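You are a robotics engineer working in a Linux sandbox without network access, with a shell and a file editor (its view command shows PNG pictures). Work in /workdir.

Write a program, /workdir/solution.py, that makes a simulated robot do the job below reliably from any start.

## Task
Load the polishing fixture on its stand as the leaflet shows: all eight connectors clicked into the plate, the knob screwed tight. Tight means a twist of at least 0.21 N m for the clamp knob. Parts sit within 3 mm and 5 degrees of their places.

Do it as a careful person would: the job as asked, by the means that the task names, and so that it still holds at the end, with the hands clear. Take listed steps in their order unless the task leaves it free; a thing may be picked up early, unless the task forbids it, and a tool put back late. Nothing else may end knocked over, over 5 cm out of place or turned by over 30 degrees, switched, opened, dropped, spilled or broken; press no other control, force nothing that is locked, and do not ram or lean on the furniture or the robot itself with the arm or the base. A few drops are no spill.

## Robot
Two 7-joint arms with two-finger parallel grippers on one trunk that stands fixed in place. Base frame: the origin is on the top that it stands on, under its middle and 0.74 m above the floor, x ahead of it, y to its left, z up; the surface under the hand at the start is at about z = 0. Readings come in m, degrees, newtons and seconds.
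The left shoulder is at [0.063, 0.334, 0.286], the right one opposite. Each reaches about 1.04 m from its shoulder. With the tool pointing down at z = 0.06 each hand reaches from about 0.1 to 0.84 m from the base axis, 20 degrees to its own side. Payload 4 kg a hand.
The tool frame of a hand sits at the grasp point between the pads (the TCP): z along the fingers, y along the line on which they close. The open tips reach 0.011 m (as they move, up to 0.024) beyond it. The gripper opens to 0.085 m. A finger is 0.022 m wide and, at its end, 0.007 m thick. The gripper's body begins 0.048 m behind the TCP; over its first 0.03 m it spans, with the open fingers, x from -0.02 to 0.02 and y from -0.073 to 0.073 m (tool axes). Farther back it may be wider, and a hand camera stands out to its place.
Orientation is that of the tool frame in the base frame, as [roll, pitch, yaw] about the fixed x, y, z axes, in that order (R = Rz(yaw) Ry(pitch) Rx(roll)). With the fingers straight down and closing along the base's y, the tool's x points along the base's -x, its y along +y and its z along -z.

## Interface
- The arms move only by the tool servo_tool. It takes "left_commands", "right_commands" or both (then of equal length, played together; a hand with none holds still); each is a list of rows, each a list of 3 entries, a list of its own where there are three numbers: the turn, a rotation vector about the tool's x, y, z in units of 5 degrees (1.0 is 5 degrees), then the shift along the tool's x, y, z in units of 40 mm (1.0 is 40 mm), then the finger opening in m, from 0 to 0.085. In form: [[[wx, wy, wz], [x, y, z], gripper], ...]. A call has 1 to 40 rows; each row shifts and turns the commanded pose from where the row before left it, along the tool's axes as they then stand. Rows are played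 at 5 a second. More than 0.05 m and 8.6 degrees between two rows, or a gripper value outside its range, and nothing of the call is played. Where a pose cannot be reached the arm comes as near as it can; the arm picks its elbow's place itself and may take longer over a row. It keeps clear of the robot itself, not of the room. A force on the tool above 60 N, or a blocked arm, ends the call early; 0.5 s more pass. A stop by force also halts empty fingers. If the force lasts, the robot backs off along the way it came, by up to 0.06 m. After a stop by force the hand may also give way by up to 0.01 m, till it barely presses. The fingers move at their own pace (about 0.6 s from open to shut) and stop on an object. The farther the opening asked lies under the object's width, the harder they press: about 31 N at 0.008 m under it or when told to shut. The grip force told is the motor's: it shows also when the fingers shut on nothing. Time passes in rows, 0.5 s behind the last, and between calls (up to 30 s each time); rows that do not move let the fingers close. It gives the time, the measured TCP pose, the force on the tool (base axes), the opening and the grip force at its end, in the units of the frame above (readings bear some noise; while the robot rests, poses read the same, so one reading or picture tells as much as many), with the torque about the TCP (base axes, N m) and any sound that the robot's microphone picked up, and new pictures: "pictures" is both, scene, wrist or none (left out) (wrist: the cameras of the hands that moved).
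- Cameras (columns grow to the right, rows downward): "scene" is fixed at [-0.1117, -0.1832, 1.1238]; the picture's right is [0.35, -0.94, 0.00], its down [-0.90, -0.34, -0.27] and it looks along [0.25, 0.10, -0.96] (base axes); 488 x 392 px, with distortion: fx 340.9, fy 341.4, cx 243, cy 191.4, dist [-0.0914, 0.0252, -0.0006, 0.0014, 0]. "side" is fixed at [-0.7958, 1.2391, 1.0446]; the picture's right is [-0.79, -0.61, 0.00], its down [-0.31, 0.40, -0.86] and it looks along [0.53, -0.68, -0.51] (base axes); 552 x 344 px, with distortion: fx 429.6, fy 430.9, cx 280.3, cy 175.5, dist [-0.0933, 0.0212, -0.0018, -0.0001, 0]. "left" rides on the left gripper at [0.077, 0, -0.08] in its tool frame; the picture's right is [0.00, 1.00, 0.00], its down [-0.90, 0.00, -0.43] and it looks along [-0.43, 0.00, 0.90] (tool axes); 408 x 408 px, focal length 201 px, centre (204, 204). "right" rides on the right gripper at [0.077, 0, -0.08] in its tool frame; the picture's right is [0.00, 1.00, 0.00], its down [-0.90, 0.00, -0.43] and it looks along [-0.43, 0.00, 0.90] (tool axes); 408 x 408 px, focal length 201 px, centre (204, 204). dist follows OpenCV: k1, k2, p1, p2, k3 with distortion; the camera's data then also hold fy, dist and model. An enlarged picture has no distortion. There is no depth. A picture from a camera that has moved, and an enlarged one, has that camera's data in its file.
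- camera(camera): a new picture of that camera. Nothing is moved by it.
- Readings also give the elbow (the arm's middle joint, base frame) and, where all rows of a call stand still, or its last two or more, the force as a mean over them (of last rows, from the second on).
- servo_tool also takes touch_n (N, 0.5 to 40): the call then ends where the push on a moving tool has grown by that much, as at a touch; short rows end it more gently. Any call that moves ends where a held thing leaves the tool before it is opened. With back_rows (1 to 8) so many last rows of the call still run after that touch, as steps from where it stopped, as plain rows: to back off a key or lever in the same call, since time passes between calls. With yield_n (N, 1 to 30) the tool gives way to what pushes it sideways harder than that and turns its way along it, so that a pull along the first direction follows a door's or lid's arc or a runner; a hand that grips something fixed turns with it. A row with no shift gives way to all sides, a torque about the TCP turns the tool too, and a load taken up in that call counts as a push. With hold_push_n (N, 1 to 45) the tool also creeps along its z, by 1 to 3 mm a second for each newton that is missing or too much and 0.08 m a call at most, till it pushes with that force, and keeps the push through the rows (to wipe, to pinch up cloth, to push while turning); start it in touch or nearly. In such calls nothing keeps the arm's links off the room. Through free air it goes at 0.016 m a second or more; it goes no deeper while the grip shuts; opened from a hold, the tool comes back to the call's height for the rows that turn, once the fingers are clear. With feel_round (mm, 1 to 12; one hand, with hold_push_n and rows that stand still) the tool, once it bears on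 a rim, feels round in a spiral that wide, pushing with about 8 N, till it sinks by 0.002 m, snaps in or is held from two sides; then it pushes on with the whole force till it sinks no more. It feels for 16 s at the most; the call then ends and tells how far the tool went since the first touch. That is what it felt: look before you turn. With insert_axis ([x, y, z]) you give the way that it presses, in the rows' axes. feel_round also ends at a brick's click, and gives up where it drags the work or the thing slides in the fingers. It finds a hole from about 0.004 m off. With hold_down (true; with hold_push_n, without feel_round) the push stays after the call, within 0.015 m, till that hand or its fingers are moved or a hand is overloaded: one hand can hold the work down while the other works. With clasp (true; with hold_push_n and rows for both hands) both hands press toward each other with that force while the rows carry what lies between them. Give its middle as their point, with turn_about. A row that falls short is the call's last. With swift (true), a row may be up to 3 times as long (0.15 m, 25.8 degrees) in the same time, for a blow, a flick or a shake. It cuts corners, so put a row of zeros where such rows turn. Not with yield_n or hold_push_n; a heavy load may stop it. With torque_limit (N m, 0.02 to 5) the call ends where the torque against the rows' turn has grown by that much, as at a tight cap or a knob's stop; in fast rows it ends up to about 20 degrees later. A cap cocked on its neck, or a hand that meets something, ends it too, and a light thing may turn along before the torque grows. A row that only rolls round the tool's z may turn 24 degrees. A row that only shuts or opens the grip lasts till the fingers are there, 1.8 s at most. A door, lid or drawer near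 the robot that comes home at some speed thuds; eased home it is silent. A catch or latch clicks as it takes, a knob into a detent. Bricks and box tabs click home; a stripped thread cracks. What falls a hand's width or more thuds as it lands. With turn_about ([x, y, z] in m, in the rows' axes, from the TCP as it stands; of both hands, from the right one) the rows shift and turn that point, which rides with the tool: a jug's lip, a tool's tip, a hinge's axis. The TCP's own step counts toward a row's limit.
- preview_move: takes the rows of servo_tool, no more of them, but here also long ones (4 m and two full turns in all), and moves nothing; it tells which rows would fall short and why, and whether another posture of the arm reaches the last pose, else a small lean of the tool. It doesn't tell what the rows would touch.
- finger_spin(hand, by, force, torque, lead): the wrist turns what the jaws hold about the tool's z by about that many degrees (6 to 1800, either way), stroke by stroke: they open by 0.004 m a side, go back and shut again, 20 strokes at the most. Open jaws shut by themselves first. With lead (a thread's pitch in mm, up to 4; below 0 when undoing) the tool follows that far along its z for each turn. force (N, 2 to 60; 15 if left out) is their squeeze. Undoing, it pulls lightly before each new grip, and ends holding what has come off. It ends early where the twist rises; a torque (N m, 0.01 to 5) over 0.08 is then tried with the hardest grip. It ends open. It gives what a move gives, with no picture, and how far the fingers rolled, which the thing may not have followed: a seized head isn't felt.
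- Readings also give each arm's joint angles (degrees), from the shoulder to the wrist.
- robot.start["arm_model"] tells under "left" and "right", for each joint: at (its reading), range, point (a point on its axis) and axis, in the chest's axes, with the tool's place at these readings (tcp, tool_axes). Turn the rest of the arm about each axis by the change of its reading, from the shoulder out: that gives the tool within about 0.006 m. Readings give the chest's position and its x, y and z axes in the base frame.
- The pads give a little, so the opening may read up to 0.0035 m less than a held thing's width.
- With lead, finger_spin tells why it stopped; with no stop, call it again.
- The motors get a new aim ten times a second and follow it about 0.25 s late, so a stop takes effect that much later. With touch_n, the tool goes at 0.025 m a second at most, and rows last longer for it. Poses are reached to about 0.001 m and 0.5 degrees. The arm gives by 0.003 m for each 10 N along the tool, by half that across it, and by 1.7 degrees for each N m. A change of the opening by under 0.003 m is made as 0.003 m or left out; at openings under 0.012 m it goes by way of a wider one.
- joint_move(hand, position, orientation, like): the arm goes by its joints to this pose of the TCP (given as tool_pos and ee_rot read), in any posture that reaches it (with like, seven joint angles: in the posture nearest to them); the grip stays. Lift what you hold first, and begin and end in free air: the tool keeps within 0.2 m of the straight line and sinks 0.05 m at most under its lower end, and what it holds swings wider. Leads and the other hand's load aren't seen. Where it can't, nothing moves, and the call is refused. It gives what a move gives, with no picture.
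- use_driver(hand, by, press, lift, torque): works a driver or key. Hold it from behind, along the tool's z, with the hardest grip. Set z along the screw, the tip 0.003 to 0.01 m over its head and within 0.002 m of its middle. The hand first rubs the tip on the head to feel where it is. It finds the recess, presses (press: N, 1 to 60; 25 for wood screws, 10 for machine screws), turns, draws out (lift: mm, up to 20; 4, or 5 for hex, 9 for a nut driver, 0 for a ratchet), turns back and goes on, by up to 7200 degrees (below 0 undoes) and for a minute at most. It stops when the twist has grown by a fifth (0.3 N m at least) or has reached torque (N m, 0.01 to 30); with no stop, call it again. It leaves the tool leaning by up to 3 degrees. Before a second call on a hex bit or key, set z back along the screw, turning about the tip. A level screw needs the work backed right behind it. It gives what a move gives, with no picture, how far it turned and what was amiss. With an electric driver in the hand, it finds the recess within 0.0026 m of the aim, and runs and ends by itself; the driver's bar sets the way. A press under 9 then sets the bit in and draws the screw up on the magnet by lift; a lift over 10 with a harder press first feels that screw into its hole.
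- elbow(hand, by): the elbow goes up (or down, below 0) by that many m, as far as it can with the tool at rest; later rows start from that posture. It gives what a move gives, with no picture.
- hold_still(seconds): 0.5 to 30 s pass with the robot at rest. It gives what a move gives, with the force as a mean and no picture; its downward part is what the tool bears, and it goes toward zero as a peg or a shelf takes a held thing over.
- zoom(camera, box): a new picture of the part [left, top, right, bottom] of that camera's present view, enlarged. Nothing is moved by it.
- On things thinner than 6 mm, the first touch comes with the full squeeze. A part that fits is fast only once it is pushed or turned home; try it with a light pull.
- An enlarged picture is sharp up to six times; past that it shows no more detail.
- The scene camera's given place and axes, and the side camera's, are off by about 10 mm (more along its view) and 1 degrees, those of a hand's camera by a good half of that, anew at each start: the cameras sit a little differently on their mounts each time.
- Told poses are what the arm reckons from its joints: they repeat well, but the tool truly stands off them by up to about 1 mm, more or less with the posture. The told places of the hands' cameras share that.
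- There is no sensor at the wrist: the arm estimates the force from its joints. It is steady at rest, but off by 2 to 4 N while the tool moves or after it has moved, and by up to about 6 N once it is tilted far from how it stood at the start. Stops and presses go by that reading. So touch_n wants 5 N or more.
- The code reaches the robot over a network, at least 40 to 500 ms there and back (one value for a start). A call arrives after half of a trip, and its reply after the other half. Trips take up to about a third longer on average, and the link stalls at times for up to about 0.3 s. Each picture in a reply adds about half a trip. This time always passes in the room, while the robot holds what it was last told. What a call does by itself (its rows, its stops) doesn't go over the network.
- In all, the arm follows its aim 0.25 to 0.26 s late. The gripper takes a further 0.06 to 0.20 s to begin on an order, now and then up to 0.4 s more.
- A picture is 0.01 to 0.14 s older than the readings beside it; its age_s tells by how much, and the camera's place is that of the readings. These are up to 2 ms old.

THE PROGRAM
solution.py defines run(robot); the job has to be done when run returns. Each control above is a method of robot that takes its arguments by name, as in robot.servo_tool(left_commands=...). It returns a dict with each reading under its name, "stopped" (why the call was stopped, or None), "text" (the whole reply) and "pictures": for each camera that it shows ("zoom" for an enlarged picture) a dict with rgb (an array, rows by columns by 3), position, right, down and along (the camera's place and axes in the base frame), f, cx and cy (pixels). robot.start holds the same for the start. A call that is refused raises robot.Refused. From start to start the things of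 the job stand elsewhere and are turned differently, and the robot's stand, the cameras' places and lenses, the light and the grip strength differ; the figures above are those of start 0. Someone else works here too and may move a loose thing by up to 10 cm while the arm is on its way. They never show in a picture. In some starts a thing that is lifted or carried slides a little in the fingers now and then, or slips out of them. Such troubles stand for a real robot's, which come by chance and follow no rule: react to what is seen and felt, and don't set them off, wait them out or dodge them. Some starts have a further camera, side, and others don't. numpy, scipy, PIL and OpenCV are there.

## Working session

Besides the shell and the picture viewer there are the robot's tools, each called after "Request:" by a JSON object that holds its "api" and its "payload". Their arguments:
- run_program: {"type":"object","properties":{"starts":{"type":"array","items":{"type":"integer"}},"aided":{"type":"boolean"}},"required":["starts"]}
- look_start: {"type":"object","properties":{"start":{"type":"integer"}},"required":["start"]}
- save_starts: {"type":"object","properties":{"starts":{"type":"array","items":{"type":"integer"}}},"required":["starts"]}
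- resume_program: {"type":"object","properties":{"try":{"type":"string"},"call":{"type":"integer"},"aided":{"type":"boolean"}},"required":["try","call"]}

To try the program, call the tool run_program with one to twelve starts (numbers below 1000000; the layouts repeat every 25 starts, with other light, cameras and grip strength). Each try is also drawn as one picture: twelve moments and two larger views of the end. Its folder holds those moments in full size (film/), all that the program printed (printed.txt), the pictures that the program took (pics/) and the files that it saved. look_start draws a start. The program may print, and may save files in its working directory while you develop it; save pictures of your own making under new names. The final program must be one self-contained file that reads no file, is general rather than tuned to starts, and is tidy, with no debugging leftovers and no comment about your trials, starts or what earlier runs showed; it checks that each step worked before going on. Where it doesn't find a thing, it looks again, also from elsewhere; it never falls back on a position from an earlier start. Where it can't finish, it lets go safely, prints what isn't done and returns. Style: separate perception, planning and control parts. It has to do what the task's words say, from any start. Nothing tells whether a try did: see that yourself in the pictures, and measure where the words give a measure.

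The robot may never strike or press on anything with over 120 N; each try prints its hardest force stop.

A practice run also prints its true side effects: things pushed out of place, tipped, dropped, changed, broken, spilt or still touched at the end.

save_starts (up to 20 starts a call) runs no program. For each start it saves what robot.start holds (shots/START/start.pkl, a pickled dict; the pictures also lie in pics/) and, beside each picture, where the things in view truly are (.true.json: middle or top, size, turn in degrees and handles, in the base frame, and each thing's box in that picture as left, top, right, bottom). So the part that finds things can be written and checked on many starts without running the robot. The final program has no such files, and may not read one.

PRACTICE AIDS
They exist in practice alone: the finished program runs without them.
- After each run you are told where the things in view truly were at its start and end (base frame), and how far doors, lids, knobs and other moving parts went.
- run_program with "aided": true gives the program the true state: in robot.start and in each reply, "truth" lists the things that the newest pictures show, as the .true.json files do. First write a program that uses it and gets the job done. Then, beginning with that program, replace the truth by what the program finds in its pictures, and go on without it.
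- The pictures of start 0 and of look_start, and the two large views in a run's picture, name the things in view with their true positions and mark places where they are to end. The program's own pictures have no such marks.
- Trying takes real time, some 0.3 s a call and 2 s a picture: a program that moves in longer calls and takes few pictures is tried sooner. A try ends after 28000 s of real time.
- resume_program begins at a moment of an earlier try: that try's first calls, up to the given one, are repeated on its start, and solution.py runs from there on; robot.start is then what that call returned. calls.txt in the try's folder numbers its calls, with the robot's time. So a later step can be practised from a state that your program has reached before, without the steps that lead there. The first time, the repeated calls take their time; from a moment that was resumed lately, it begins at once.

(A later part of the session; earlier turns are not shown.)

Request:
{"api": "run_program", "payload": {"starts": [1,4,5,7,8,9,10,11,12,13,14,15]}}

```text
start 1: the program ran to its end; ended at 596 s after 318 calls; force stops 0; side effects: none; picture: runs/024_start1/film.png
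truly, at the start (base frame, m): polishing plate middle [0.119, 0.171, 0.047], turned 111.0 degrees; boot guide middle [0.324, 0.43, 0.015], turned 37.0 degrees; large ring weight middle [0.483, -0.337, 0.007], turned -121.0 degrees; small ring weight middle [0.315, -0.25, 0.007], turned 28.0 degrees; cured connector middle [0.081, -0.048, 0.036], turned -80.0 degrees; cured connector middle [0.088, -0.089, 0.036], turned -80.0 degrees; cured connector middle [0.096, -0.13, 0.036], turned -80.0 degrees; cured connector middle [0.24, -0.183, 0.036], turned -110.0 degrees; cured connector middle [0.225, -0.222, 0.036], turned -110.0 degrees; cured connector middle [0.21, -0.262, 0.036], turned -110.0 degrees; cured connector middle [0.196, -0.301, 0.036], turned -110.0 degrees; clamp knob middle [0.349, 0.291, 0.009], turned -122.0 degrees; leaflet middle [0.475, 0.031, 0.133], turned -92.0 degrees; far connector holder middle [0.218, -0.242, 0.009], turned -110.0 degrees
truly, at the end (base frame, m): polishing plate middle [0.255, 0.0, 0.077], turned 91.0 degrees; boot guide middle [0.255, -0.001, 0.073], turned -89.0 degrees; large ring weight middle [0.255, 0.0, 0.094], turned -29.0 degrees; small ring weight middle [0.255, -0.001, 0.108], turned 134.0 degrees; cured connector middle [0.238, -0.045, 0.061], turned -89.0 degrees; cured connector middle [0.21, 0.017, 0.061], turned -88.0 degrees; cured connector middle [0.236, 0.044, 0.061], turned -89.0 degrees; cured connector middle [0.211, -0.02, 0.061], turned -89.0 degrees; cured connector middle [0.3, -0.018, 0.061], turned -89.0 degrees; cured connector middle [0.299, 0.019, 0.061], turned -88.0 degrees; cured connector middle [0.274, -0.044, 0.061], turned -89.0 degrees; cured connector middle [0.272, 0.045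, 0.061], turned -89.0 degrees; clamp knob middle [0.255, 0.0, 0.124], turned -138.0 degrees
end {'calls': 318, 't': 596.4, 'pics': 98}

start 4: the program ran to its end; ended at 734 s after 347 calls; force stops 0; side effects: none; picture: runs/024_start4/film.png
truly, at the start (base frame, m): polishing plate middle [0.022, 0.171, 0.047], turned -97.0 degrees; boot guide middle [0.282, 0.462, 0.015], turned 66.0 degrees; large ring weight middle [0.193, -0.336, 0.007], turned 32.0 degrees; small ring weight middle [0.312, -0.123, 0.007], turned 96.0 degrees; cured connector middle [0.068, -0.065, 0.036], turned -82.0 degrees; cured connector middle [0.073, -0.106, 0.036], turned -82.0 degrees; cured connector middle [0.079, -0.148, 0.036], turned -82.0 degrees; cured connector middle [0.084, -0.189, 0.036], turned -82.0 degrees; cured connector middle [0.192, -0.094, 0.036], turned -70.0 degrees; cured connector middle [0.206, -0.134, 0.036], turned -70.0 degrees; cured connector middle [0.221, -0.173, 0.036], turned -70.0 degrees; cured connector middle [0.235, -0.212, 0.036], turned -70.0 degrees; clamp knob middle [0.218, 0.197, 0.009], turned 152.0 degrees; leaflet middle [0.481, -0.004, 0.133], turned -84.0 degrees; far connector holder middle [0.214, -0.153, 0.009], turned -70.0 degrees
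truly, at the end (base frame, m): polishing plate middle [0.205, 0.05, 0.077], turned -90.0 degrees; boot guide middle [0.205, 0.051, 0.073], turned 0.0 degrees; large ring weight middle [0.205, 0.05, 0.094], turned 107.0 degrees; small ring weight middle [0.205, 0.051, 0.108], turned 97.0 degrees; cured connector middle [0.187, 0.006, 0.061], turned -90.0 degrees; cured connector middle [0.187, 0.095, 0.061], turned -89.0 degrees; cured connector middle [0.161, 0.068, 0.061], turned -89.0 degrees; cured connector middle [0.161, 0.032, 0.061], turned -90.0 degrees; cured connector middle [0.224, 0.006, 0.061], turned -89.0 degrees; cured connector middle [0.223, 0.095, 0.061], turned -90.0 degrees; cured connector middle [0.25, 0.032, 0.061], turned -90.0 degrees; cured connector middle [0.249, 0.069, 0.061], turned -89.0 degrees; clamp knob middle [0.205, 0.05, 0.124], turned 110.0 degrees
Setback: the polishing plate slipped out.
Setback: the boot guide has slid in the fingers.
end {'calls': 347, 't': 733.8, 'pics': 115}

start 5: the program ran to its end; ended at 794 s after 381 calls; force stops 0; side effects: none; picture: runs/024_start5/film.png
truly, at the start (base frame, m): polishing plate middle [0.138, -0.019, 0.047], turned -171.0 degrees; boot guide middle [0.16, 0.175, 0.015], turned -107.0 degrees; large ring weight middle [0.41, -0.45, 0.007], turned 6.0 degrees; small ring weight middle [0.317, -0.557, 0.007], turned 171.0 degrees; cured connector middle [0.181, -0.329, 0.036], turned -105.0 degrees; cured connector middle [0.17, -0.369, 0.036], turned -105.0 degrees; cured connector middle [0.159, -0.41, 0.036], turned -105.0 degrees; cured connector middle [0.148, -0.45, 0.036], turned -105.0 degrees; cured connector middle [0.29, -0.344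, 0.036], turned -99.0 degrees; cured connector middle [0.284, -0.385, 0.036], turned -99.0 degrees; cured connector middle [0.277, -0.427, 0.036], turned -99.0 degrees; cured connector middle [0.27, -0.468, 0.036], turned -99.0 degrees; clamp knob middle [0.25, 0.058, 0.009], turned -143.0 degrees; leaflet middle [0.483, -0.132, 0.133], turned -101.0 degrees; far connector holder middle [0.28, -0.406, 0.009], turned -99.0 degrees; near connector holder middle [0.164, -0.389, 0.009], turned -105.0 degrees
truly, at the end (base frame, m): polishing plate middle [0.255, -0.2, 0.077], turned 91.0 degrees; boot guide middle [0.254, -0.2, 0.073], turned -44.0 degrees; large ring weight middle [0.256, -0.2, 0.094], turned 37.0 degrees; small ring weight middle [0.255, -0.2, 0.108], turned -128.0 degrees; cured connector middle [0.211, -0.219, 0.061], turned -89.0 degrees; cured connector middle [0.238, -0.244, 0.061], turned -89.0 degrees; cured connector middle [0.21, -0.182, 0.061], turned -89.0 degrees; cured connector middle [0.236, -0.156, 0.061], turned 91.0 degrees; cured connector middle [0.3, -0.217, 0.061], turned -88.0 degrees; cured connector middle [0.299, -0.18, 0.061], turned -89.0 degrees; cured connector middle [0.272, -0.155, 0.061], turned 91.0 degrees; cured connector middle [0.274, -0.244, 0.061], turned -89.0 degrees; clamp knob middle [0.255, -0.2, 0.124], turned 163.0 degrees
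Setback: a joint move was refused: it found no way there; nothing moved.
end {'calls': 381, 't': 793.8, 'pics': 119}

start 7: the program ran to its end; ended at 274 s after 210 calls; force stops 0; side effects: none; picture: runs/024_start7/film.png
truly, at the start (base frame, m): polishing plate middle [0.243, 0.027, 0.047], turned -50.0 degrees; boot guide middle [0.358, 0.27, 0.015], turned 83.0 degrees; large ring weight middle [0.214, -0.611, 0.007], turned 75.0 degrees; small ring weight middle [0.422, -0.524, 0.007], turned 133.0 degrees; cured connector middle [0.15, -0.315, 0.036], turned -79.0 degrees; cured connector middle [0.158, -0.356, 0.036], turned -79.0 degrees; cured connector middle [0.166, -0.398, 0.036], turned -79.0 degrees; cured connector middle [0.174, -0.439, 0.036], turned -79.0 degrees; cured connector middle [0.284, -0.377, 0.036], turned -75.0 degrees; cured connector middle [0.295, -0.418, 0.036], turned -75.0 degrees; cured connector middle [0.306, -0.458, 0.036], turned -75.0 degrees; cured connector middle [0.317, -0.499, 0.036], turned -75.0 degrees; clamp knob middle [0.442, 0.014, 0.009], turned 85.0 degrees; leaflet middle [0.462, -0.242, 0.133], turned -92.0 degrees; far connector holder middle [0.3, -0.438, 0.009], turned -75.0 degrees; near connector holder middle [0.162, -0.377, 0.009], turned -79.0 degrees
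truly, at the end (base frame, m): polishing plate middle [0.255, -0.201, 0.077], turned -91.0 degrees; boot guide middle [0.358, 0.27, 0.015], turned 83.0 degrees; large ring weight middle [0.214, -0.611, 0.007], turned 75.0 degrees; small ring weight middle [0.422, -0.524, 0.007], turned 133.0 degrees; cured connector middle [0.15, -0.315, 0.036], turned -79.0 degrees; cured connector middle [0.158, -0.356, 0.036], turned -79.0 degrees; cured connector middle [0.166, -0.398, 0.036], turned -79.0 degrees; cured connector middle [0.174, -0.439, 0.036], turned -79.0 degrees; cured connector middle [0.274, -0.157, 0.061], turned -90.0 degrees; cured connector middle [0.295, -0.418, 0.036], turned -75.0 degrees; cured connector middle [0.306, -0.458, 0.036], turned -75.0 degrees; cured connector middle [0.317, -0.499, 0.036], turned -75.0 degrees; clamp knob middle [0.442, 0.014, 0.009], turned 85.0 degrees; far connector holder middle [0.3, -0.438, 0.009], turned -75.0 degrees; near connector holder middle [0.162, -0.377, 0.009], turned -79.0 degrees; leaflet middle [0.462, -0.242, 0.133], turned -92.0 degrees
Setback: the connector holder isn't where it was.
Setback: the connector holder isn't where it was.
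Setback: the connector holder isn't where it was.
Setback: the connector holder isn't where it was.
Setback: the connector holder isn't where it was.
Setback: the connector holder isn't where it was.
Setback: the connector holder isn't where it was.
Setback: the connector holder isn't where it was.
Setback: the connector holder isn't where it was.
Not done: the far four connectors didn't work out.
end {'calls': 210, 't': 270.5, 'pics': 148}

start 8: the program ran to its end; ended at 747 s after 364 calls; force stops 0; side effects: none; picture: runs/024_start8/film.png
truly, at the start (base frame, m): polishing plate middle [0.226, 0.262, 0.047], turned 19.0 degrees; boot guide middle [0.221, 0.451, 0.015], turned -124.0 degrees; large ring weight middle [0.18, -0.367, 0.007], turned -35.0 degrees; small ring weight middle [0.202, -0.273, 0.007], turned -104.0 degrees; cured connector middle [0.05, -0.091, 0.036], turned -64.0 degrees; cured connector middle [0.069, -0.129, 0.036], turned -64.0 degrees; cured connector middle [0.087, -0.167, 0.036], turned -64.0 degrees; cured connector middle [0.105, -0.204, 0.036], turned -64.0 degrees; cured connector middle [0.281, -0.078, 0.036], turned -76.0 degrees; cured connector middle [0.291, -0.119, 0.036], turned -76.0 degrees; cured connector middle [0.301, -0.16, 0.036], turned -76.0 degrees; cured connector middle [0.311, -0.2, 0.036], turned -76.0 degrees; clamp knob middle [0.343, 0.092, 0.009], turned 58.0 degrees; leaflet middle [0.494, 0.073, 0.133], turned -91.0 degrees; far connector holder middle [0.296, -0.139, 0.009], turned -76.0 degrees
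truly, at the end (base frame, m): polishing plate middle [0.205, 0.05, 0.077], turned 91.0 degrees; boot guide middle [0.205, 0.05, 0.073], turned 91.0 degrees; large ring weight middle [0.205, 0.05, 0.094], turned -64.0 degrees; small ring weight middle [0.205, 0.05, 0.108], turned -72.0 degrees; cured connector middle [0.188, 0.005, 0.061], turned -89.0 degrees; cured connector middle [0.186, 0.094, 0.061], turned -89.0 degrees; cured connector middle [0.16, 0.067, 0.061], turned -89.0 degrees; cured connector middle [0.161, 0.03, 0.061], turned 91.0 degrees; cured connector middle [0.222, 0.095, 0.061], turned -89.0 degrees; cured connector middle [0.225, 0.006, 0.061], turned -88.0 degrees; cured connector middle [0.249, 0.069, 0.061], turned -88.0 degrees; cured connector middle [0.25, 0.032, 0.061], turned -88.0 degrees; clamp knob middle [0.205, 0.05, 0.124], turned -7.0 degrees
Setback: a joint move was refused: it found no way there; nothing moved.
Setback: a joint move was refused: it found no way there; nothing moved.
Setback: a joint move was refused: it found no way there; nothing moved.
Setback: a joint move was refused: it found no way there; nothing moved.
Setback: the small ring weight has slid in the fingers.
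Setback: the clamp knob has slid in the fingers.
end {'calls': 364, 't': 747.1, 'pics': 133}

start 9: the program ran to its end; ended at 734 s after 350 calls; force stops 0; side effects: none; picture: runs/024_start9/film.png
truly, at the start (base frame, m): polishing plate middle [0.134, 0.16, 0.047], turned 169.0 degrees; boot guide middle [0.2, 0.346, 0.015], turned -107.0 degrees; large ring weight middle [0.293, -0.432, 0.007], turned 73.0 degrees; small ring weight middle [0.39, -0.367, 0.007], turned 52.0 degrees; cured connector middle [0.213, -0.15, 0.036], turned -117.0 degrees; cured connector middle [0.194, -0.188, 0.036], turned -117.0 degrees; cured connector middle [0.176, -0.225, 0.036], turned -117.0 degrees; cured connector middle [0.157, -0.263, 0.036], turned -117.0 degrees; cured connector middle [0.33, -0.122, 0.036], turned -81.0 degrees; cured connector middle [0.337, -0.164, 0.036], turned -81.0 degrees; cured connector middle [0.343, -0.205, 0.036], turned -81.0 degrees; cured connector middle [0.35, -0.246, 0.036], turned -81.0 degrees; clamp knob middle [0.474, 0.192, 0.009], turned -5.0 degrees; leaflet middle [0.491, -0.064, 0.133], turned -89.0 degrees; far connector holder middle [0.34, -0.184, 0.009], turned -81.0 degrees; near connector holder middle [0.185, -0.207, 0.009], turned -117.0 degrees
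truly, at the end (base frame, m): polishing plate middle [0.255, 0.0, 0.077], turned 91.0 degrees; boot guide middle [0.255, 0.001, 0.073], turned -43.0 degrees; large ring weight middle [0.255, 0.001, 0.094], turned 151.0 degrees; small ring weight middle [0.255, 0.001, 0.108], turned 113.0 degrees; cured connector middle [0.236, 0.044, 0.061], turned -89.0 degrees; cured connector middle [0.238, -0.045, 0.061], turned -88.0 degrees; cured connector middle [0.21, 0.017, 0.061], turned -89.0 degrees; cured connector middle [0.211, -0.019, 0.061], turned 92.0 degrees; cured connector middle [0.299, 0.02, 0.061], turned -89.0 degrees; cured connector middle [0.275, -0.044, 0.061], turned -88.0 degrees; cured connector middle [0.3, -0.017, 0.061], turned -89.0 degrees; cured connector middle [0.272, 0.045, 0.061], turned -89.0 degrees; clamp knob middle [0.255, 0.0, 0.124], turned -123.0 degrees
Setback: a joint move was refused: it found no way there; nothing moved.
Setback: a joint move was refused: it found no way there; nothing moved.
Setback: a joint move was refused: it found no way there; nothing moved.
Setback: a joint move was refused: it found no way there; nothing moved.
Setback: a joint move was refused: it found no way there; nothing moved.
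Setback: a joint move was refused: it found no way there; nothing moved.
Setback: a joint move was refused: it found no way there; nothing moved.
end {'calls': 350, 't': 734.2, 'pics': 104}

start 10: the program ran to its end; ended at 728 s after 370 calls; force stops 0; side effects: none; picture: runs/024_start10/film.png
truly, at the start (base frame, m): polishing plate middle [0.253, 0.1, 0.047], turned 54.0 degrees; boot guide middle [0.464, 0.261, 0.015], turned -41.0 degrees; large ring weight middle [0.221, -0.52, 0.007], turned -100.0 degrees; small ring weight middle [0.31, -0.533, 0.007], turned -156.0 degrees; cured connector middle [0.157, -0.245, 0.036], turned -87.0 degrees; cured connector middle [0.159, -0.287, 0.036], turned -87.0 degrees; cured connector middle [0.162, -0.329, 0.036], turned -87.0 degrees; cured connector middle [0.164, -0.371, 0.036], turned -87.0 degrees; cured connector middle [0.357, -0.252, 0.036], turned -95.0 degrees; cured connector middle [0.353, -0.294, 0.036], turned -95.0 degrees; cured connector middle [0.349, -0.335, 0.036], turned -95.0 degrees; cured connector middle [0.345, -0.377, 0.036], turned -95.0 degrees; clamp knob middle [0.362, -0.074, 0.009], turned 102.0 degrees; leaflet middle [0.505, -0.159, 0.133], turned -87.0 degrees; far connector holder middle [0.351, -0.314, 0.009], turned -95.0 degrees; leaflet middle [0.876, -0.18, 0.133], turned 90.0 degrees
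truly, at the end (base frame, m): polishing plate middle [0.255, -0.1, 0.077], turned 91.0 degrees; boot guide middle [0.255, -0.1, 0.073], turned -90.0 degrees; large ring weight middle [0.255, -0.099, 0.094], turned -156.0 degrees; small ring weight middle [0.255, -0.099, 0.108], turned 174.0 degrees; cured connector middle [0.235, -0.056, 0.061], turned -89.0 degrees; cured connector middle [0.21, -0.083, 0.061], turned 91.0 degrees; cured connector middle [0.272, -0.055, 0.061], turned -89.0 degrees; clamp knob middle [0.255, -0.1, 0.124], turned 108.0 degrees
Setback: a joint move was refused: it found no way there; nothing moved.
Setback: a joint move was refused: it found no way there; nothing moved.
Setback: a joint move was refused: it found no way there; nothing moved.
Setback: a joint move was refused: it found no way there; nothing moved.
Setback: a joint move was refused: it found no way there; nothing moved.
Setback: a joint move was refused: it found no way there; nothing moved.
Setback: a joint move was refused: it found no way there; nothing moved.
Setback: a joint move was refused: it found no way there; nothing moved.
Setback: the left arm didn't arrive: stopped (left hand): the held thing left the tool; the commanded pose is now the measured one.
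Setback: the boot guide slipped out.
end {'calls': 370, 't': 728.4, 'pics': 111}

start 11: the program ran to its end; ended at 591 s after 310 calls; force stops 0; side effects: none; picture: runs/024_start11/film.png
truly, at the start (base frame, m): polishing plate middle [0.183, 0.195, 0.047], turned 92.0 degrees; boot guide middle [0.231, 0.401, 0.015], turned 153.0 degrees; large ring weight middle [0.302, -0.396, 0.007], turned -81.0 degrees; small ring weight middle [0.047, -0.129, 0.007], turned -53.0 degrees; cured connector middle [0.212, -0.124, 0.036], turned -85.0 degrees; cured connector middle [0.215, -0.166, 0.036], turned -85.0 degrees; cured connector middle [0.218, -0.208, 0.036], turned -85.0 degrees; cured connector middle [0.222, -0.25, 0.036], turned -85.0 degrees; cured connector middle [0.312, -0.121, 0.036], turned -69.0 degrees; cured connector middle [0.327, -0.16, 0.036], turned -69.0 degrees; cured connector middle [0.343, -0.2, 0.036], turned -69.0 degrees; cured connector middle [0.358, -0.239, 0.036], turned -69.0 degrees; clamp knob middle [0.366, 0.227, 0.009], turned -37.0 degrees; leaflet middle [0.523, -0.08, 0.133], turned -89.0 degrees; far connector holder middle [0.335, -0.18, 0.009], turned -69.0 degrees; near connector holder middle [0.217, -0.187, 0.009], turned -85.0 degrees
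truly, at the end (base frame, m): polishing plate middle [0.255, 0.0, 0.077], turned 92.0 degrees; boot guide middle [0.255, 0.0, 0.073], turned 47.0 degrees; large ring weight middle [0.255, -0.001, 0.094], turned -124.0 degrees; small ring weight middle [0.254, 0.0, 0.108], turned -21.0 degrees; cured connector middle [0.238, -0.045, 0.061], turned -89.0 degrees; cured connector middle [0.235, 0.044, 0.061], turned -89.0 degrees; cured connector middle [0.21, 0.017, 0.061], turned 92.0 degrees; cured connector middle [0.211, -0.019, 0.061], turned -89.0 degrees; cured connector middle [0.272, 0.045, 0.061], turned -89.0 degrees; cured connector middle [0.3, -0.017, 0.061], turned -88.0 degrees; cured connector middle [0.275, -0.044, 0.061], turned -89.0 degrees; cured connector middle [0.299, 0.02, 0.061], turned -88.0 degrees; clamp knob middle [0.255, 0.0, 0.124], turned -98.0 degrees
end {'calls': 310, 't': 591.3, 'pics': 95}

start 12: the program ran to its end; ended at 691 s after 305 calls; force stops 0; side effects: none; picture: runs/024_start12/film.png
truly, at the start (base frame, m): polishing plate middle [0.157, 0.157, 0.047], turned 98.0 degrees; boot guide middle [0.289, 0.404, 0.015], turned -150.0 degrees; large ring weight middle [0.146, -0.43, 0.007], turned -143.0 degrees; small ring weight middle [0.089, -0.182, 0.007], turned -167.0 degrees; cured connector middle [0.223, -0.156, 0.036], turned -88.0 degrees; cured connector middle [0.225, -0.198, 0.036], turned -88.0 degrees; cured connector middle [0.226, -0.24, 0.036], turned -88.0 degrees; cured connector middle [0.227, -0.282, 0.036], turned -88.0 degrees; cured connector middle [0.356, -0.171, 0.036], turned -99.0 degrees; cured connector middle [0.349, -0.212, 0.036], turned -99.0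 degrees; cured connector middle [0.342, -0.254, 0.036], turned -99.0 degrees; cured connector middle [0.336, -0.295, 0.036], turned -99.0 degrees; clamp knob middle [0.375, 0.077, 0.009], turned 122.0 degrees; leaflet middle [0.524, -0.051, 0.133], turned -91.0 degrees; far connector holder middle [0.346, -0.233, 0.009], turned -99.0 degrees; near connector holder middle [0.225, -0.219, 0.009], turned -88.0 degrees
truly, at the end (base frame, m): polishing plate middle [0.255, 0.0, 0.077], turned 90.0 degrees; boot guide middle [0.255, 0.0, 0.073], turned 135.0 degrees; large ring weight middle [0.255, -0.001, 0.094], turned -158.0 degrees; small ring weight middle [0.254, 0.0, 0.108], turned -137.0 degrees; cured connector middle [0.236, 0.044, 0.061], turned -90.0 degrees; cured connector middle [0.211, 0.018, 0.061], turned 90.0 degrees; cured connector middle [0.273, 0.044, 0.061], turned -90.0 degrees; cured connector middle [0.299, -0.019, 0.061], turned -90.0 degrees; cured connector middle [0.273, -0.045, 0.061], turned -90.0 degrees; cured connector middle [0.299, 0.018, 0.061], turned -90.0 degrees; clamp knob middle [0.255, 0.0, 0.124], turned 89.0 degrees
end {'calls': 305, 't': 690.6, 'pics': 97}

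start 13: the program ran to its end; ended at 634 s after 350 calls; force stops 0; side effects: none; picture: runs/024_start13/film.png
truly, at the start (base frame, m): polishing plate middle [0.25, 0.318, 0.047], turned -74.0 degrees; boot guide middle [0.218, 0.553, 0.015], turned 153.0 degrees; large ring weight middle [-0.012, -0.237, 0.007], turned -80.0 degrees; small ring weight middle [0.256, -0.223, 0.007], turned 103.0 degrees; cured connector middle [0.095, 0.051, 0.036], turned -73.0 degrees; cured connector middle [0.107, 0.011, 0.036], turned -73.0 degrees; cured connector middle [0.12, -0.029, 0.036], turned -73.0 degrees; cured connector middle [0.132, -0.069, 0.036], turned -73.0 degrees; cured connector middle [0.247, -0.041, 0.036], turned -57.0 degrees; cured connector middle [0.27, -0.076, 0.036], turned -57.0 degrees; cured connector middle [0.293, -0.111, 0.036], turned -57.0 degrees; cured connector middle [0.316, -0.146, 0.036], turned -57.0 degrees; clamp knob middle [0.073, 0.127, 0.009], turned 36.0 degrees; leaflet middle [0.462, 0.047, 0.133], turned -91.0 degrees; far connector holder middle [0.281, -0.093, 0.009], turned -57.0 degrees; near connector holder middle [0.113, -0.009, 0.009], turned -73.0 degrees
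truly, at the end (base frame, m): polishing plate middle [0.205, 0.1, 0.077], turned -90.0 degrees; boot guide middle [0.204, 0.1, 0.073], turned 0.0 degrees; large ring weight middle [0.204, 0.1, 0.094], turned 10.0 degrees; small ring weight middle [0.205, 0.101, 0.108], turned 98.0 degrees; cured connector middle [0.16, 0.118, 0.061], turned -90.0 degrees; cured connector middle [0.16, 0.082, 0.061], turned -91.0 degrees; cured connector middle [0.186, 0.144, 0.061], turned -90.0 degrees; cured connector middle [0.187, 0.056, 0.061], turned -90.0 degrees; cured connector middle [0.223, 0.056, 0.061], turned -89.0 degrees; cured connector middle [0.249, 0.082, 0.061], turned -89.0 degrees; cured connector middle [0.25, 0.119, 0.061], turned -90.0 degrees; cured connector middle [0.223, 0.144, 0.061], turned -90.0 degrees; clamp knob middle [0.205, 0.1, 0.124], turned -21.0 degrees
Setback: the polishing plate has slid in the fingers.
Setback: the boot guide slipped out.
Setback: the clamp knob has slid in the fingers.
end {'calls': 350, 't': 633.6, 'pics': 116}

start 14: the program ran to its end; ended at 726 s after 387 calls; force stops 0; side effects: none; picture: runs/024_start14/film.png
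truly, at the start (base frame, m): polishing plate middle [0.114, -0.095, 0.047], turned 20.0 degrees; boot guide middle [-0.092, -0.213, 0.015], turned 67.0 degrees; large ring weight middle [0.421, -0.588, 0.007], turned -149.0 degrees; small ring weight middle [0.486, -0.322, 0.007], turned -137.0 degrees; cured connector middle [0.299, -0.406, 0.036], turned -66.0 degrees; cured connector middle [0.316, -0.444, 0.036], turned -66.0 degrees; cured connector middle [0.333, -0.482, 0.036], turned -66.0 degrees; cured connector middle [0.351, -0.52, 0.036], turned -66.0 degrees; cured connector middle [0.404, -0.346, 0.036], turned -54.0 degrees; cured connector middle [0.429, -0.38, 0.036], turned -54.0 degrees; cured connector middle [0.454, -0.414, 0.036], turned -54.0 degrees; cured connector middle [0.478, -0.448, 0.036], turned -54.0 degrees; clamp knob middle [0.29, -0.137, 0.009], turned -178.0 degrees; far connector holder middle [0.441, -0.397, 0.009], turned -54.0 degrees; leaflet middle [0.382, 0.017, 0.133], turned -40.0 degrees; near connector holder middle [0.325, -0.463, 0.009], turned -66.0 degrees
truly, at the end (base frame, m): polishing plate middle [0.251, -0.244, 0.077], turned -44.0 degrees; boot guide middle [0.251, -0.244, 0.073], turned 90.0 degrees; large ring weight middle [0.252, -0.244, 0.094], turned -71.0 degrees; small ring weight middle [0.252, -0.244, 0.108], turned -108.0 degrees; cured connector middle [0.207, -0.226, 0.061], turned -44.0 degrees; cured connector middle [0.271, -0.288, 0.061], turned -44.0 degrees; cured connector middle [0.234, -0.289, 0.061], turned -46.0 degrees; cured connector middle [0.207, -0.263, 0.061], turned 136.0 degrees; cured connector middle [0.232, -0.2, 0.061], turned -44.0 degrees; cured connector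 middle [0.295, -0.225, 0.061], turned -44.0 degrees; cured connector middle [0.269, -0.199, 0.061], turned -44.0 degrees; cured connector middle [0.296, -0.262, 0.061], turned -44.0 degrees; clamp knob middle [0.251, -0.244, 0.124], turned 121.0 degrees
Setback: the polishing plate slipped out.
Setback: the polishing plate isn't where it was.
end {'calls': 387, 't': 725.9, 'pics': 120}

start 15: the program ran to its end; ended at 590 s after 334 calls; force stops 0; side effects: none; picture: runs/024_start15/film.png
truly, at the start (base frame, m): polishing plate middle [0.197, 0.17, 0.047], turned -122.0 degrees; boot guide middle [0.289, 0.389, 0.015], turned 157.0 degrees; large ring weight middle [0.414, -0.348, 0.007], turned -102.0 degrees; small ring weight middle [0.385, -0.2, 0.007], turned -176.0 degrees; cured connector middle [0.189, -0.174, 0.036], turned -98.0 degrees; cured connector middle [0.183, -0.216, 0.036], turned -98.0 degrees; cured connector middle [0.177, -0.257, 0.036], turned -98.0 degrees; cured connector middle [0.172, -0.299, 0.036], turned -98.0 degrees; cured connector middle [0.289, -0.129, 0.036], turned -84.0 degrees; cured connector middle [0.294, -0.171, 0.036], turned -84.0 degrees; cured connector middle [0.298, -0.213, 0.036], turned -84.0 degrees; cured connector middle [0.302, -0.255, 0.036], turned -84.0 degrees; clamp knob middle [0.497, 0.268, 0.009], turned -43.0 degrees; leaflet middle [0.533, -0.077, 0.133], turned -87.0 degrees; far connector holder middle [0.296, -0.192, 0.009], turned -84.0 degrees; near connector holder middle [0.18, -0.237, 0.009], turned -98.0 degrees
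truly, at the end (base frame, m): polishing plate middle [0.255, 0.0, 0.077], turned -88.0 degrees; boot guide middle [0.255, 0.001, 0.073], turned 137.0 degrees; large ring weight middle [0.255, 0.001, 0.094], turned 4.0 degrees; small ring weight middle [0.254, 0.001, 0.108], turned -148.0 degrees; cured connector middle [0.235, 0.044, 0.061], turned -89.0 degrees; cured connector middle [0.238, -0.045, 0.061], turned -89.0 degrees; cured connector middle [0.211, -0.019, 0.061], turned -89.0 degrees; cured connector middle [0.21, 0.017, 0.061], turned 92.0 degrees; cured connector middle [0.299, 0.02, 0.061], turned -88.0 degrees; cured connector middle [0.3, -0.017, 0.061], turned -88.0 degrees; cured connector middle [0.275, -0.044, 0.061], turned -88.0 degrees; cured connector middle [0.272, 0.045, 0.061], turned -88.0 degrees; clamp knob middle [0.255, 0.0, 0.124], turned -128.0 degrees
Setback: a joint move was refused: it found no way there; nothing moved.
Setback: a joint move was refused: it found no way there; nothing moved.
Setback: a joint move was refused: it found no way there; nothing moved.
Setback: a joint move was refused: it found no way there; nothing moved.
Setback: the small ring weight has slid in the fingers.
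Setback: the clamp knob has slid in the fingers.
end {'calls': 334, 't': 589.8, 'pics': 103}
```

```bash
cd /workdir; grep -nE "PICK|PLACE|PRINT|fit#.*holder" runs/024_start7/debug.txt | cut -c1-150 | sed -n 1,50p
```

```text
3:[5 t0]   fit#5 connector holder [584.17 -25.04   0.02] d[ 1.67 -0.04  0.02] y7.0 s0.12/1.00
4:[6 t0]   fit#6 connector holder [ 641.23 -126.45   -0.02] d[ -1.27 -46.45  -0.02] y89.1 s0.14/0.83
5:[7 t0]   fit#7 connector holder [456.   -43.05  -0.02] d[ 1.   -3.05 -0.02] y2.7 s0.20/1.00
6:[8 t0]   fit#8 connector holder [ 392.47 -109.68   -0.04] d[-0.03  0.32 -0.04] y89.8 s0.15/1.00
7:[9 t0]   fit#9 connector holder [582.95 -25.17  -0.02] d[ 0.45 -0.17 -0.02] y7.0 s0.12/1.00
8:[10 t0]   fit#10 connector holder [ 641.2  -126.49   -0.02] d[ -1.3  -46.49  -0.02] y89.1 s0.14/0.83
9:[11 t0]   fit#11 connector holder [496.9  -35.79   0.01] d[41.9   4.21  0.01] y7.0 s0.20/0.82
10:[12 t0]   fit#12 connector holder [ 392.46 -109.55   -0.14] d[-0.04  0.45 -0.14] y89.8 s0.18/1.00
18:[23 t0]   fit#23 connector holder [ 307.81 -444.62   -0.16] d[ 0.31  0.38 -0.16] y105.5 s0.38/1.00
19:[24 t0]   fit#24 connector holder [ 294.23 -225.13    0.07] d[1.73 2.37 0.07] y90.0 s0.18/1.00
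20:[25 t0]   fit#25 connector holder [ 306.94 -441.44   -0.22] d[-13.06  43.56  -0.22] y105.4 s0.42/0.82
21:[26 t0]   fit#26 connector holder [ 307.96 -445.05   -0.05] d[ 12.96 -40.05  -0.05] y105.4 s0.30/0.89
22:[27 t0]   fit#27 connector holder [ 307.78 -444.57   -0.31] d[ 0.28  0.43 -0.31] y105.5 s0.35/1.00
23:[28 t0]   fit#28 connector holder [ 294.19 -225.11    0.07] d[1.69 2.39 0.07] y90.0 s0.19/1.00
24:[29 t0]   fit#29 connector holder [ 306.96 -441.38   -0.08] d[-13.04  43.62  -0.08] y105.4 s0.39/0.82
25:[30 t0]   fit#30 connector holder [ 307.86 -444.7    -0.08] d[ 12.86 -39.7   -0.08] y105.5 s0.32/0.90
35:[41 t0]   fit#41 connector holder [ 159.57 -379.25    0.16] d[-0.43  0.75  0.16] y100.7 s0.66/1.00
36:[42 t0]   fit#42 connector holder [ 298.47 -439.57    0.16] d[0.97 0.43 0.16] y105.2 s0.69/1.00
46:[52 t55] PICK polishing plate left y165 t0 c1 [242.83  27.42   0.45]
55:[62 t76] PLACE polishing plate left y165 t0 c0 [ 253.76 -200.93   30.24] 
67:[72 t91] PICK connector left y180 t15 c1 [ 281.93 -378.78    8.16]
69:[75 t95]   fit#57 connector holder [ 299.64 -437.21   -0.83] d[ 1.17  2.35 -0.83] y105.3 s0.96/1.00
71:[78 t99]   fit#58 connector holder [ 300.09 -438.41    0.38] d[ 0.45 -1.2   0.38] y105.3 s0.93/0.94
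75:[81 t107] PLACE connector left y180 t15 c0 [ 273.48 -156.28   34.15] 
91:[96 t130] PICK connector right y270 t0 c7 [ 294.53 -418.16    8.38]
95:[100 t141]   fit#62 connector holder [ 160.9  -381.42    0.19] d[ 1.33 -2.17  0.03] y99.3 s0.24/0.81
96:[101 t141]   fit#63 connector holder [ 165.65 -374.83    0.12] d[-1.12 -0.28  0.12] y102.8 s0.27/0.87
97:[101 t141]   fit#62 connector holder [ 298.79 -436.8     0.31] d[-1.3   1.61 -0.07] y105.5 s0.38/1.00
98:[102 t141]   fit#64 connector holder [ 297.71 -431.48   -0.07] d[ 0.42 -0.27 -0.07] y106.7 s0.20/1.00
99:[103 t141]   fit#65 connector holder [ 297.91 -430.76    0.16] d[-11.88  40.45   0.16] y106.4 s0.29/0.83
100:[104 t141]   fit#66 connector holder [ 298.39 -433.71   -0.02] d[ 13.6  -42.49  -0.02] y106.5 s0.33/0.80
104:[106 t141]   fit#68 connector holder [ 299.18 -436.5    -0.03] d[-0.91  1.91 -0.03] y104.5 s0.21/1.00
105:[106 t141] PRINT Setback: the connector holder isn't where it was.
107:[109 t148]   fit#70 connector holder [ 299.98 -437.06    0.01] d[-0.11 -1.15  0.01] y104.9 s0.21/1.00
108:[110 t148]   fit#71 connector holder [ 299.94 -437.18   -0.07] d[  9.85 -41.27  -0.07] y104.9 s0.22/0.88
110:[113 t153]   fit#73 connector holder [ 298.46 -439.49    0.12] d[0.96 0.51 0.12] y105.2 s0.70/1.00
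111:[113 t153] PICK connector right y270 t0 c7 [ 292.94 -419.23    8.12]
113:[115 t159]   fit#74 connector holder [ 159.47 -380.42   -0.07] d[-0.1  -1.18 -0.23] y99.2 s0.30/0.84
114:[116 t159]   fit#75 connector holder [ 165.64 -373.63    0.13] d[-1.13  0.91  0.13] y101.2 s0.27/0.90
118:[117 t159]   fit#74 connector holder [ 298.57 -436.5     0.03] d[ 0.11  2.98 -0.09] y105.6 s0.35/1.00
119:[118 t159]   fit#77 connector holder [ 297.96 -436.58    0.  ] d[-0.19  0.71  0.  ] y105.1 s0.21/1.00
120:[119 t159]   fit#78 connector holder [ 297.5  -436.64   -0.08] d[  9.34 -39.35  -0.08] y104.8 s0.24/0.86
121:[120 t159]   fit#79 connector holder [ 297.43 -436.76   -0.09] d[-1.03  2.72 -0.09] y105.4 s0.22/1.00
122:[120 t159] PRINT Setback: the connector holder isn't where it was.
124:[123 t164]   fit#81 connector holder [ 300.52 -436.83    0.04] d[-0.44  0.16  0.04] y105.4 s0.20/1.00
125:[124 t164]   fit#82 connector holder [ 300.03 -436.88   -0.07] d[  9.07 -39.9   -0.07] y105.1 s0.22/0.90
127:[127 t170]   fit#84 connector holder [ 298.45 -439.48    0.11] d[0.95 0.52 0.11] y105.2 s0.69/1.00
128:[127 t170] PICK connector right y270 t0 c7 [ 292.94 -419.22    8.11]
130:[129 t175]   fit#85 connector holder [ 161.65 -379.98   -0.24] d[ 2.08 -0.74 -0.4 ] y101.0 s0.30/0.84
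131:[130 t175]   fit#86 connector holder [ 165.5  -373.69   -0.15] d[-1.27  0.86 -0.15] y101.3 s0.21/0.90
```

```bash
cd /workdir && for s in 1 4 5 8 9 10 11 12 13 14 15; do echo "== $s"; grep "finge" runs/024_start$s/debug.txt | grep -v PRINT | sed -E "s/\{'by[^}]*\}//" | cut -c1-260; done | head -60
```

```text
== 1
[311 t475]   finge r  [255.1   0.4 146.3] F[ 0.4  2.5 -0.4] g47.6  ['fingers rolled: 1030.0', 'strokes: 6'] T[-0.47, 0.11, 0.13]
[312 t535]   finge r  [254.7  -0.7 144.6] F[ 0.8  1.9 -2.8] g47.6  ['fingers rolled: 730.0', 'strokes: 5'] T[-0.41, 0.24, 0.02]
[313 t588]   finge r  [255.   -0.3 143.9] F[ 0.3  3.1 -0.1] g48.0 the twist at the wrist rose to the torque asked for ['fingers rolled: 373.0', 'strokes: 5', 'stopped: the twist at the wrist rose to the torque asked for'] T[-0.55, 0.01, 0.1]
== 4
[340 t607]   finge r  [205.2  50.9 146.9] F[ 0.7  0.7 -0.8] g47.6  ['fingers rolled: 940.0', 'strokes: 6'] T[-0.05, -0.04, 0.16]
[341 t667]   finge r  [205.3  50.1 145. ] F[ 0.4  1.7 -1.5] g47.6  ['fingers rolled: 720.0', 'strokes: 5'] T[-0.22, -0.03, 0.02]
[342 t722]   finge r  [204.9  50.9 143.9] F[ 0.5  0.8 -0.7] g47.6 the twist at the wrist rose to the torque asked for ['fingers rolled: 476.0', 'strokes: 5', 'stopped: the twist at the wrist rose to the torque asked for'] T[-0.04, -0.1, 0.08]
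== 5
[375 t656]   finge r  [ 254.5 -200.1  146.3] F[ 0.1 -0.6 -1.1] g47.3  ['fingers rolled: 730.0', 'strokes: 5'] T[-0.05, -0.09, -0.04]
[376 t716]   finge r  [ 254.9 -200.   144.2] F[-0.5  0.9 -1.4] g47.3  ['fingers rolled: 720.0', 'strokes: 5'] T[-0.12, -0.08, 0.26]
[377 t785]   finge r  [ 254.9 -200.5  141.6] F[-0.4  0.2  0.1] g47.3 the twist at the wrist rose to the torque asked for ['fingers rolled: 698.0', 'strokes: 6', 'stopped: the twist at the wrist rose to the torque asked for'] T[-0.09, -0.04, 0.23]
== 8
[357 t626]   finge l  [205.9  50.9 146.8] F[ 0.6 -0.3 -0.6] g47.2  ['fingers rolled: 1020.0', 'strokes: 6'] T[-0.02, 0.04, 0.11]
[358 t686]   finge l  [205.6  50.4 143.6] F[-0.5 -0.1  0.9] g47.2  ['fingers rolled: 720.0', 'strokes: 5'] T[-0.1, -0.19, 0.14]
[359 t738]   finge l  [206.   50.4 141.7] F[ 0.3 -1.6 -0.3] g46.8 the twist at the wrist rose to the torque asked for ['fingers rolled: 425.0', 'strokes: 5', 'stopped: the twist at the wrist rose to the torque asked for'] T[0.11, -0.09, 0.15]
== 9
[343 t602]   finge l  [255.2   0.4 146.9] F[1.1 0.6 0.6] g47.6  ['fingers rolled: 910.0', 'strokes: 6'] T[-0.16, 0.24, 0.01]
[344 t662]   finge l  [255.2   0.3 143.7] F[-0.4 -0.5  0.6] g47.3  ['fingers rolled: 720.0', 'strokes: 5'] T[-0.03, 0.05, 0.02]
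[345 t725]   finge l  [255.1   0.9 142. ] F[-0.2  0.1  0.8] g47.3 the twist at the wrist rose to the torque asked for ['fingers rolled: 541.0', 'strokes: 6', 'stopped: the twist at the wrist rose to the torque asked for'] T[-0.07, -0.02, -0.06]
== 10
[363 t531]   finge r  [ 254.9 -100.5  145.6] F[-0.2  0.2  0.7] g47.5  ['fingers rolled: 780.0', 'strokes: 5'] T[0.07, -0.09, 0.03]
[364 t600]   finge r  [ 254.7 -100.6  142. ] F[ 2.1  0.3 -2.1] g47.5  ['fingers rolled: 571.0', 'strokes: 4'] T[-0.03, 0.3, -0.02]
[365 t678]   finge r  [254.6 -99.5 138.9] F[-0.5  1.7  0.3] g47.5  ['fingers rolled: 534.0', 'strokes: 4'] T[-0.24, -0.15, -0.05]
[366 t718]   finge r  [254.5 -99.3 138.9] F[ 0.7  0.6 -0.1] g47.5 the twist at the wrist rose to the torque asked for ['fingers rolled: 287.0', 'strokes: 4', 'stopped: the twist at the wrist rose to the torque asked for'] T[-0.08, 0.08, -0.1]
== 11
[303 t472]   finge l  [255.2   0.8 144.8] F[-0.7 -1.  -1.6] g47.2  ['fingers rolled: 1030.0', 'strokes: 6'] T[0.49, -0.28, -0.01]
[304 t533]   finge l  [255.5   0.1 141.1] F[ 0.1 -1.4  0.2] g47.2  ['fingers rolled: 780.0', 'strokes: 5'] T[0.39, -0.14, -0.07]
[305 t583]   finge l  [255.5   0.9 139.3] F[-0.2 -1.  -0.7] g46.8 the twist at the wrist rose to the torque asked for ['fingers rolled: 361.0', 'strokes: 5', 'stopped: the twist at the wrist rose to the torque asked for'] T[0.37, -0.26, 0.01]
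== 12
[298 t554]   finge l  [254.9   0.4 147.6] F[0.  0.4 0.7] g47.6  ['fingers rolled: 870.0', 'strokes: 6'] T[-0.07, -0.08, 0.06]
[299 t615]   finge l  [254.7  -0.3 145.4] F[0.1 0.5 0.4] g47.6  ['fingers rolled: 720.0', 'strokes: 5'] T[-0.08, 0.06, 0.09]
[300 t681]   finge l  [255.    0.  144.2] F[ 0.5 -0.2 -1.4] g48.0 the twist at the wrist rose to the torque asked for ['fingers rolled: 570.0', 'strokes: 6', 'stopped: the twist at the wrist rose to the torque asked for'] T[0.06, -0.12, 0.13]
== 13
[343 t502]   finge r  [205.  100.4 145.3] F[2.5 0.9 0.5] g47.2  ['fingers rolled: 910.0', 'strokes: 6'] T[-0.42, 0.39, 0.05]
[344 t562]   finge r  [204.8  99.9 142.3] F[ 1.1 -0.6  1.6] g46.8  ['fingers rolled: 730.0', 'strokes: 5'] T[-0.05, 0.25, 0.05]
[345 t621]   finge r  [204.8 100.4 139.9] F[1.5 0.5 1.9] g46.8 the twist at the wrist rose to the torque asked for ['fingers rolled: 506.0', 'strokes: 5', 'stopped: the twist at the wrist rose to the torque asked for'] T[-0.24, 0.37, 0.04]
== 14
[381 t606]   finge r  [ 251.2 -244.3  145.9] F[1.7 0.5 0.4] g47.5  ['fingers rolled: 1010.0', 'strokes: 6'] T[-0.21, 0.33, 0.24]
[382 t667]   finge r  [ 251.1 -243.6  143.9] F[0.8 0.1 1. ] g47.5  ['fingers rolled: 720.0', 'strokes: 5'] T[-0.17, 0.1, 0.05]
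[383 t720]   finge r  [ 251.3 -243.9  142.2] F[ 1.8 -0.3 -0.7] g47.5 the twist at the wrist rose to the torque asked for ['fingers rolled: 425.0', 'strokes: 5', 'stopped: the twist at the wrist rose to the torque asked for'] T[0.02, 0.22, 0.21]
== 15
[327 t456]   finge l  [255.4   0.9 144.5] F[-1.4  0.1  0.5] g45.6  ['fingers rolled: 880.0', 'strokes: 6'] T[0.03, -0.19, 0.0]
[328 t517]   finge l  [255.1   0.1 142. ] F[-0.5 -0.8 -0.4] g45.6  ['fingers rolled: 720.0', 'strokes: 5'] T[0.13, -0.16, 0.05]
[329 t582]   finge l  [254.9   0.  140.2] F[-1.6 -0.1  0.1] g45.6 the twist at the wrist rose to the torque asked for ['fingers rolled: 553.0', 'strokes: 6', 'stopped: the twist at the wrist rose to the torque asked for'] T[-0.11, -0.27, -0.1]
```

```bash
cd /workdir && python3 lv.py 024_start7 23 62 68 70 57 73 -s 1.15
```

```text
(no output)
```

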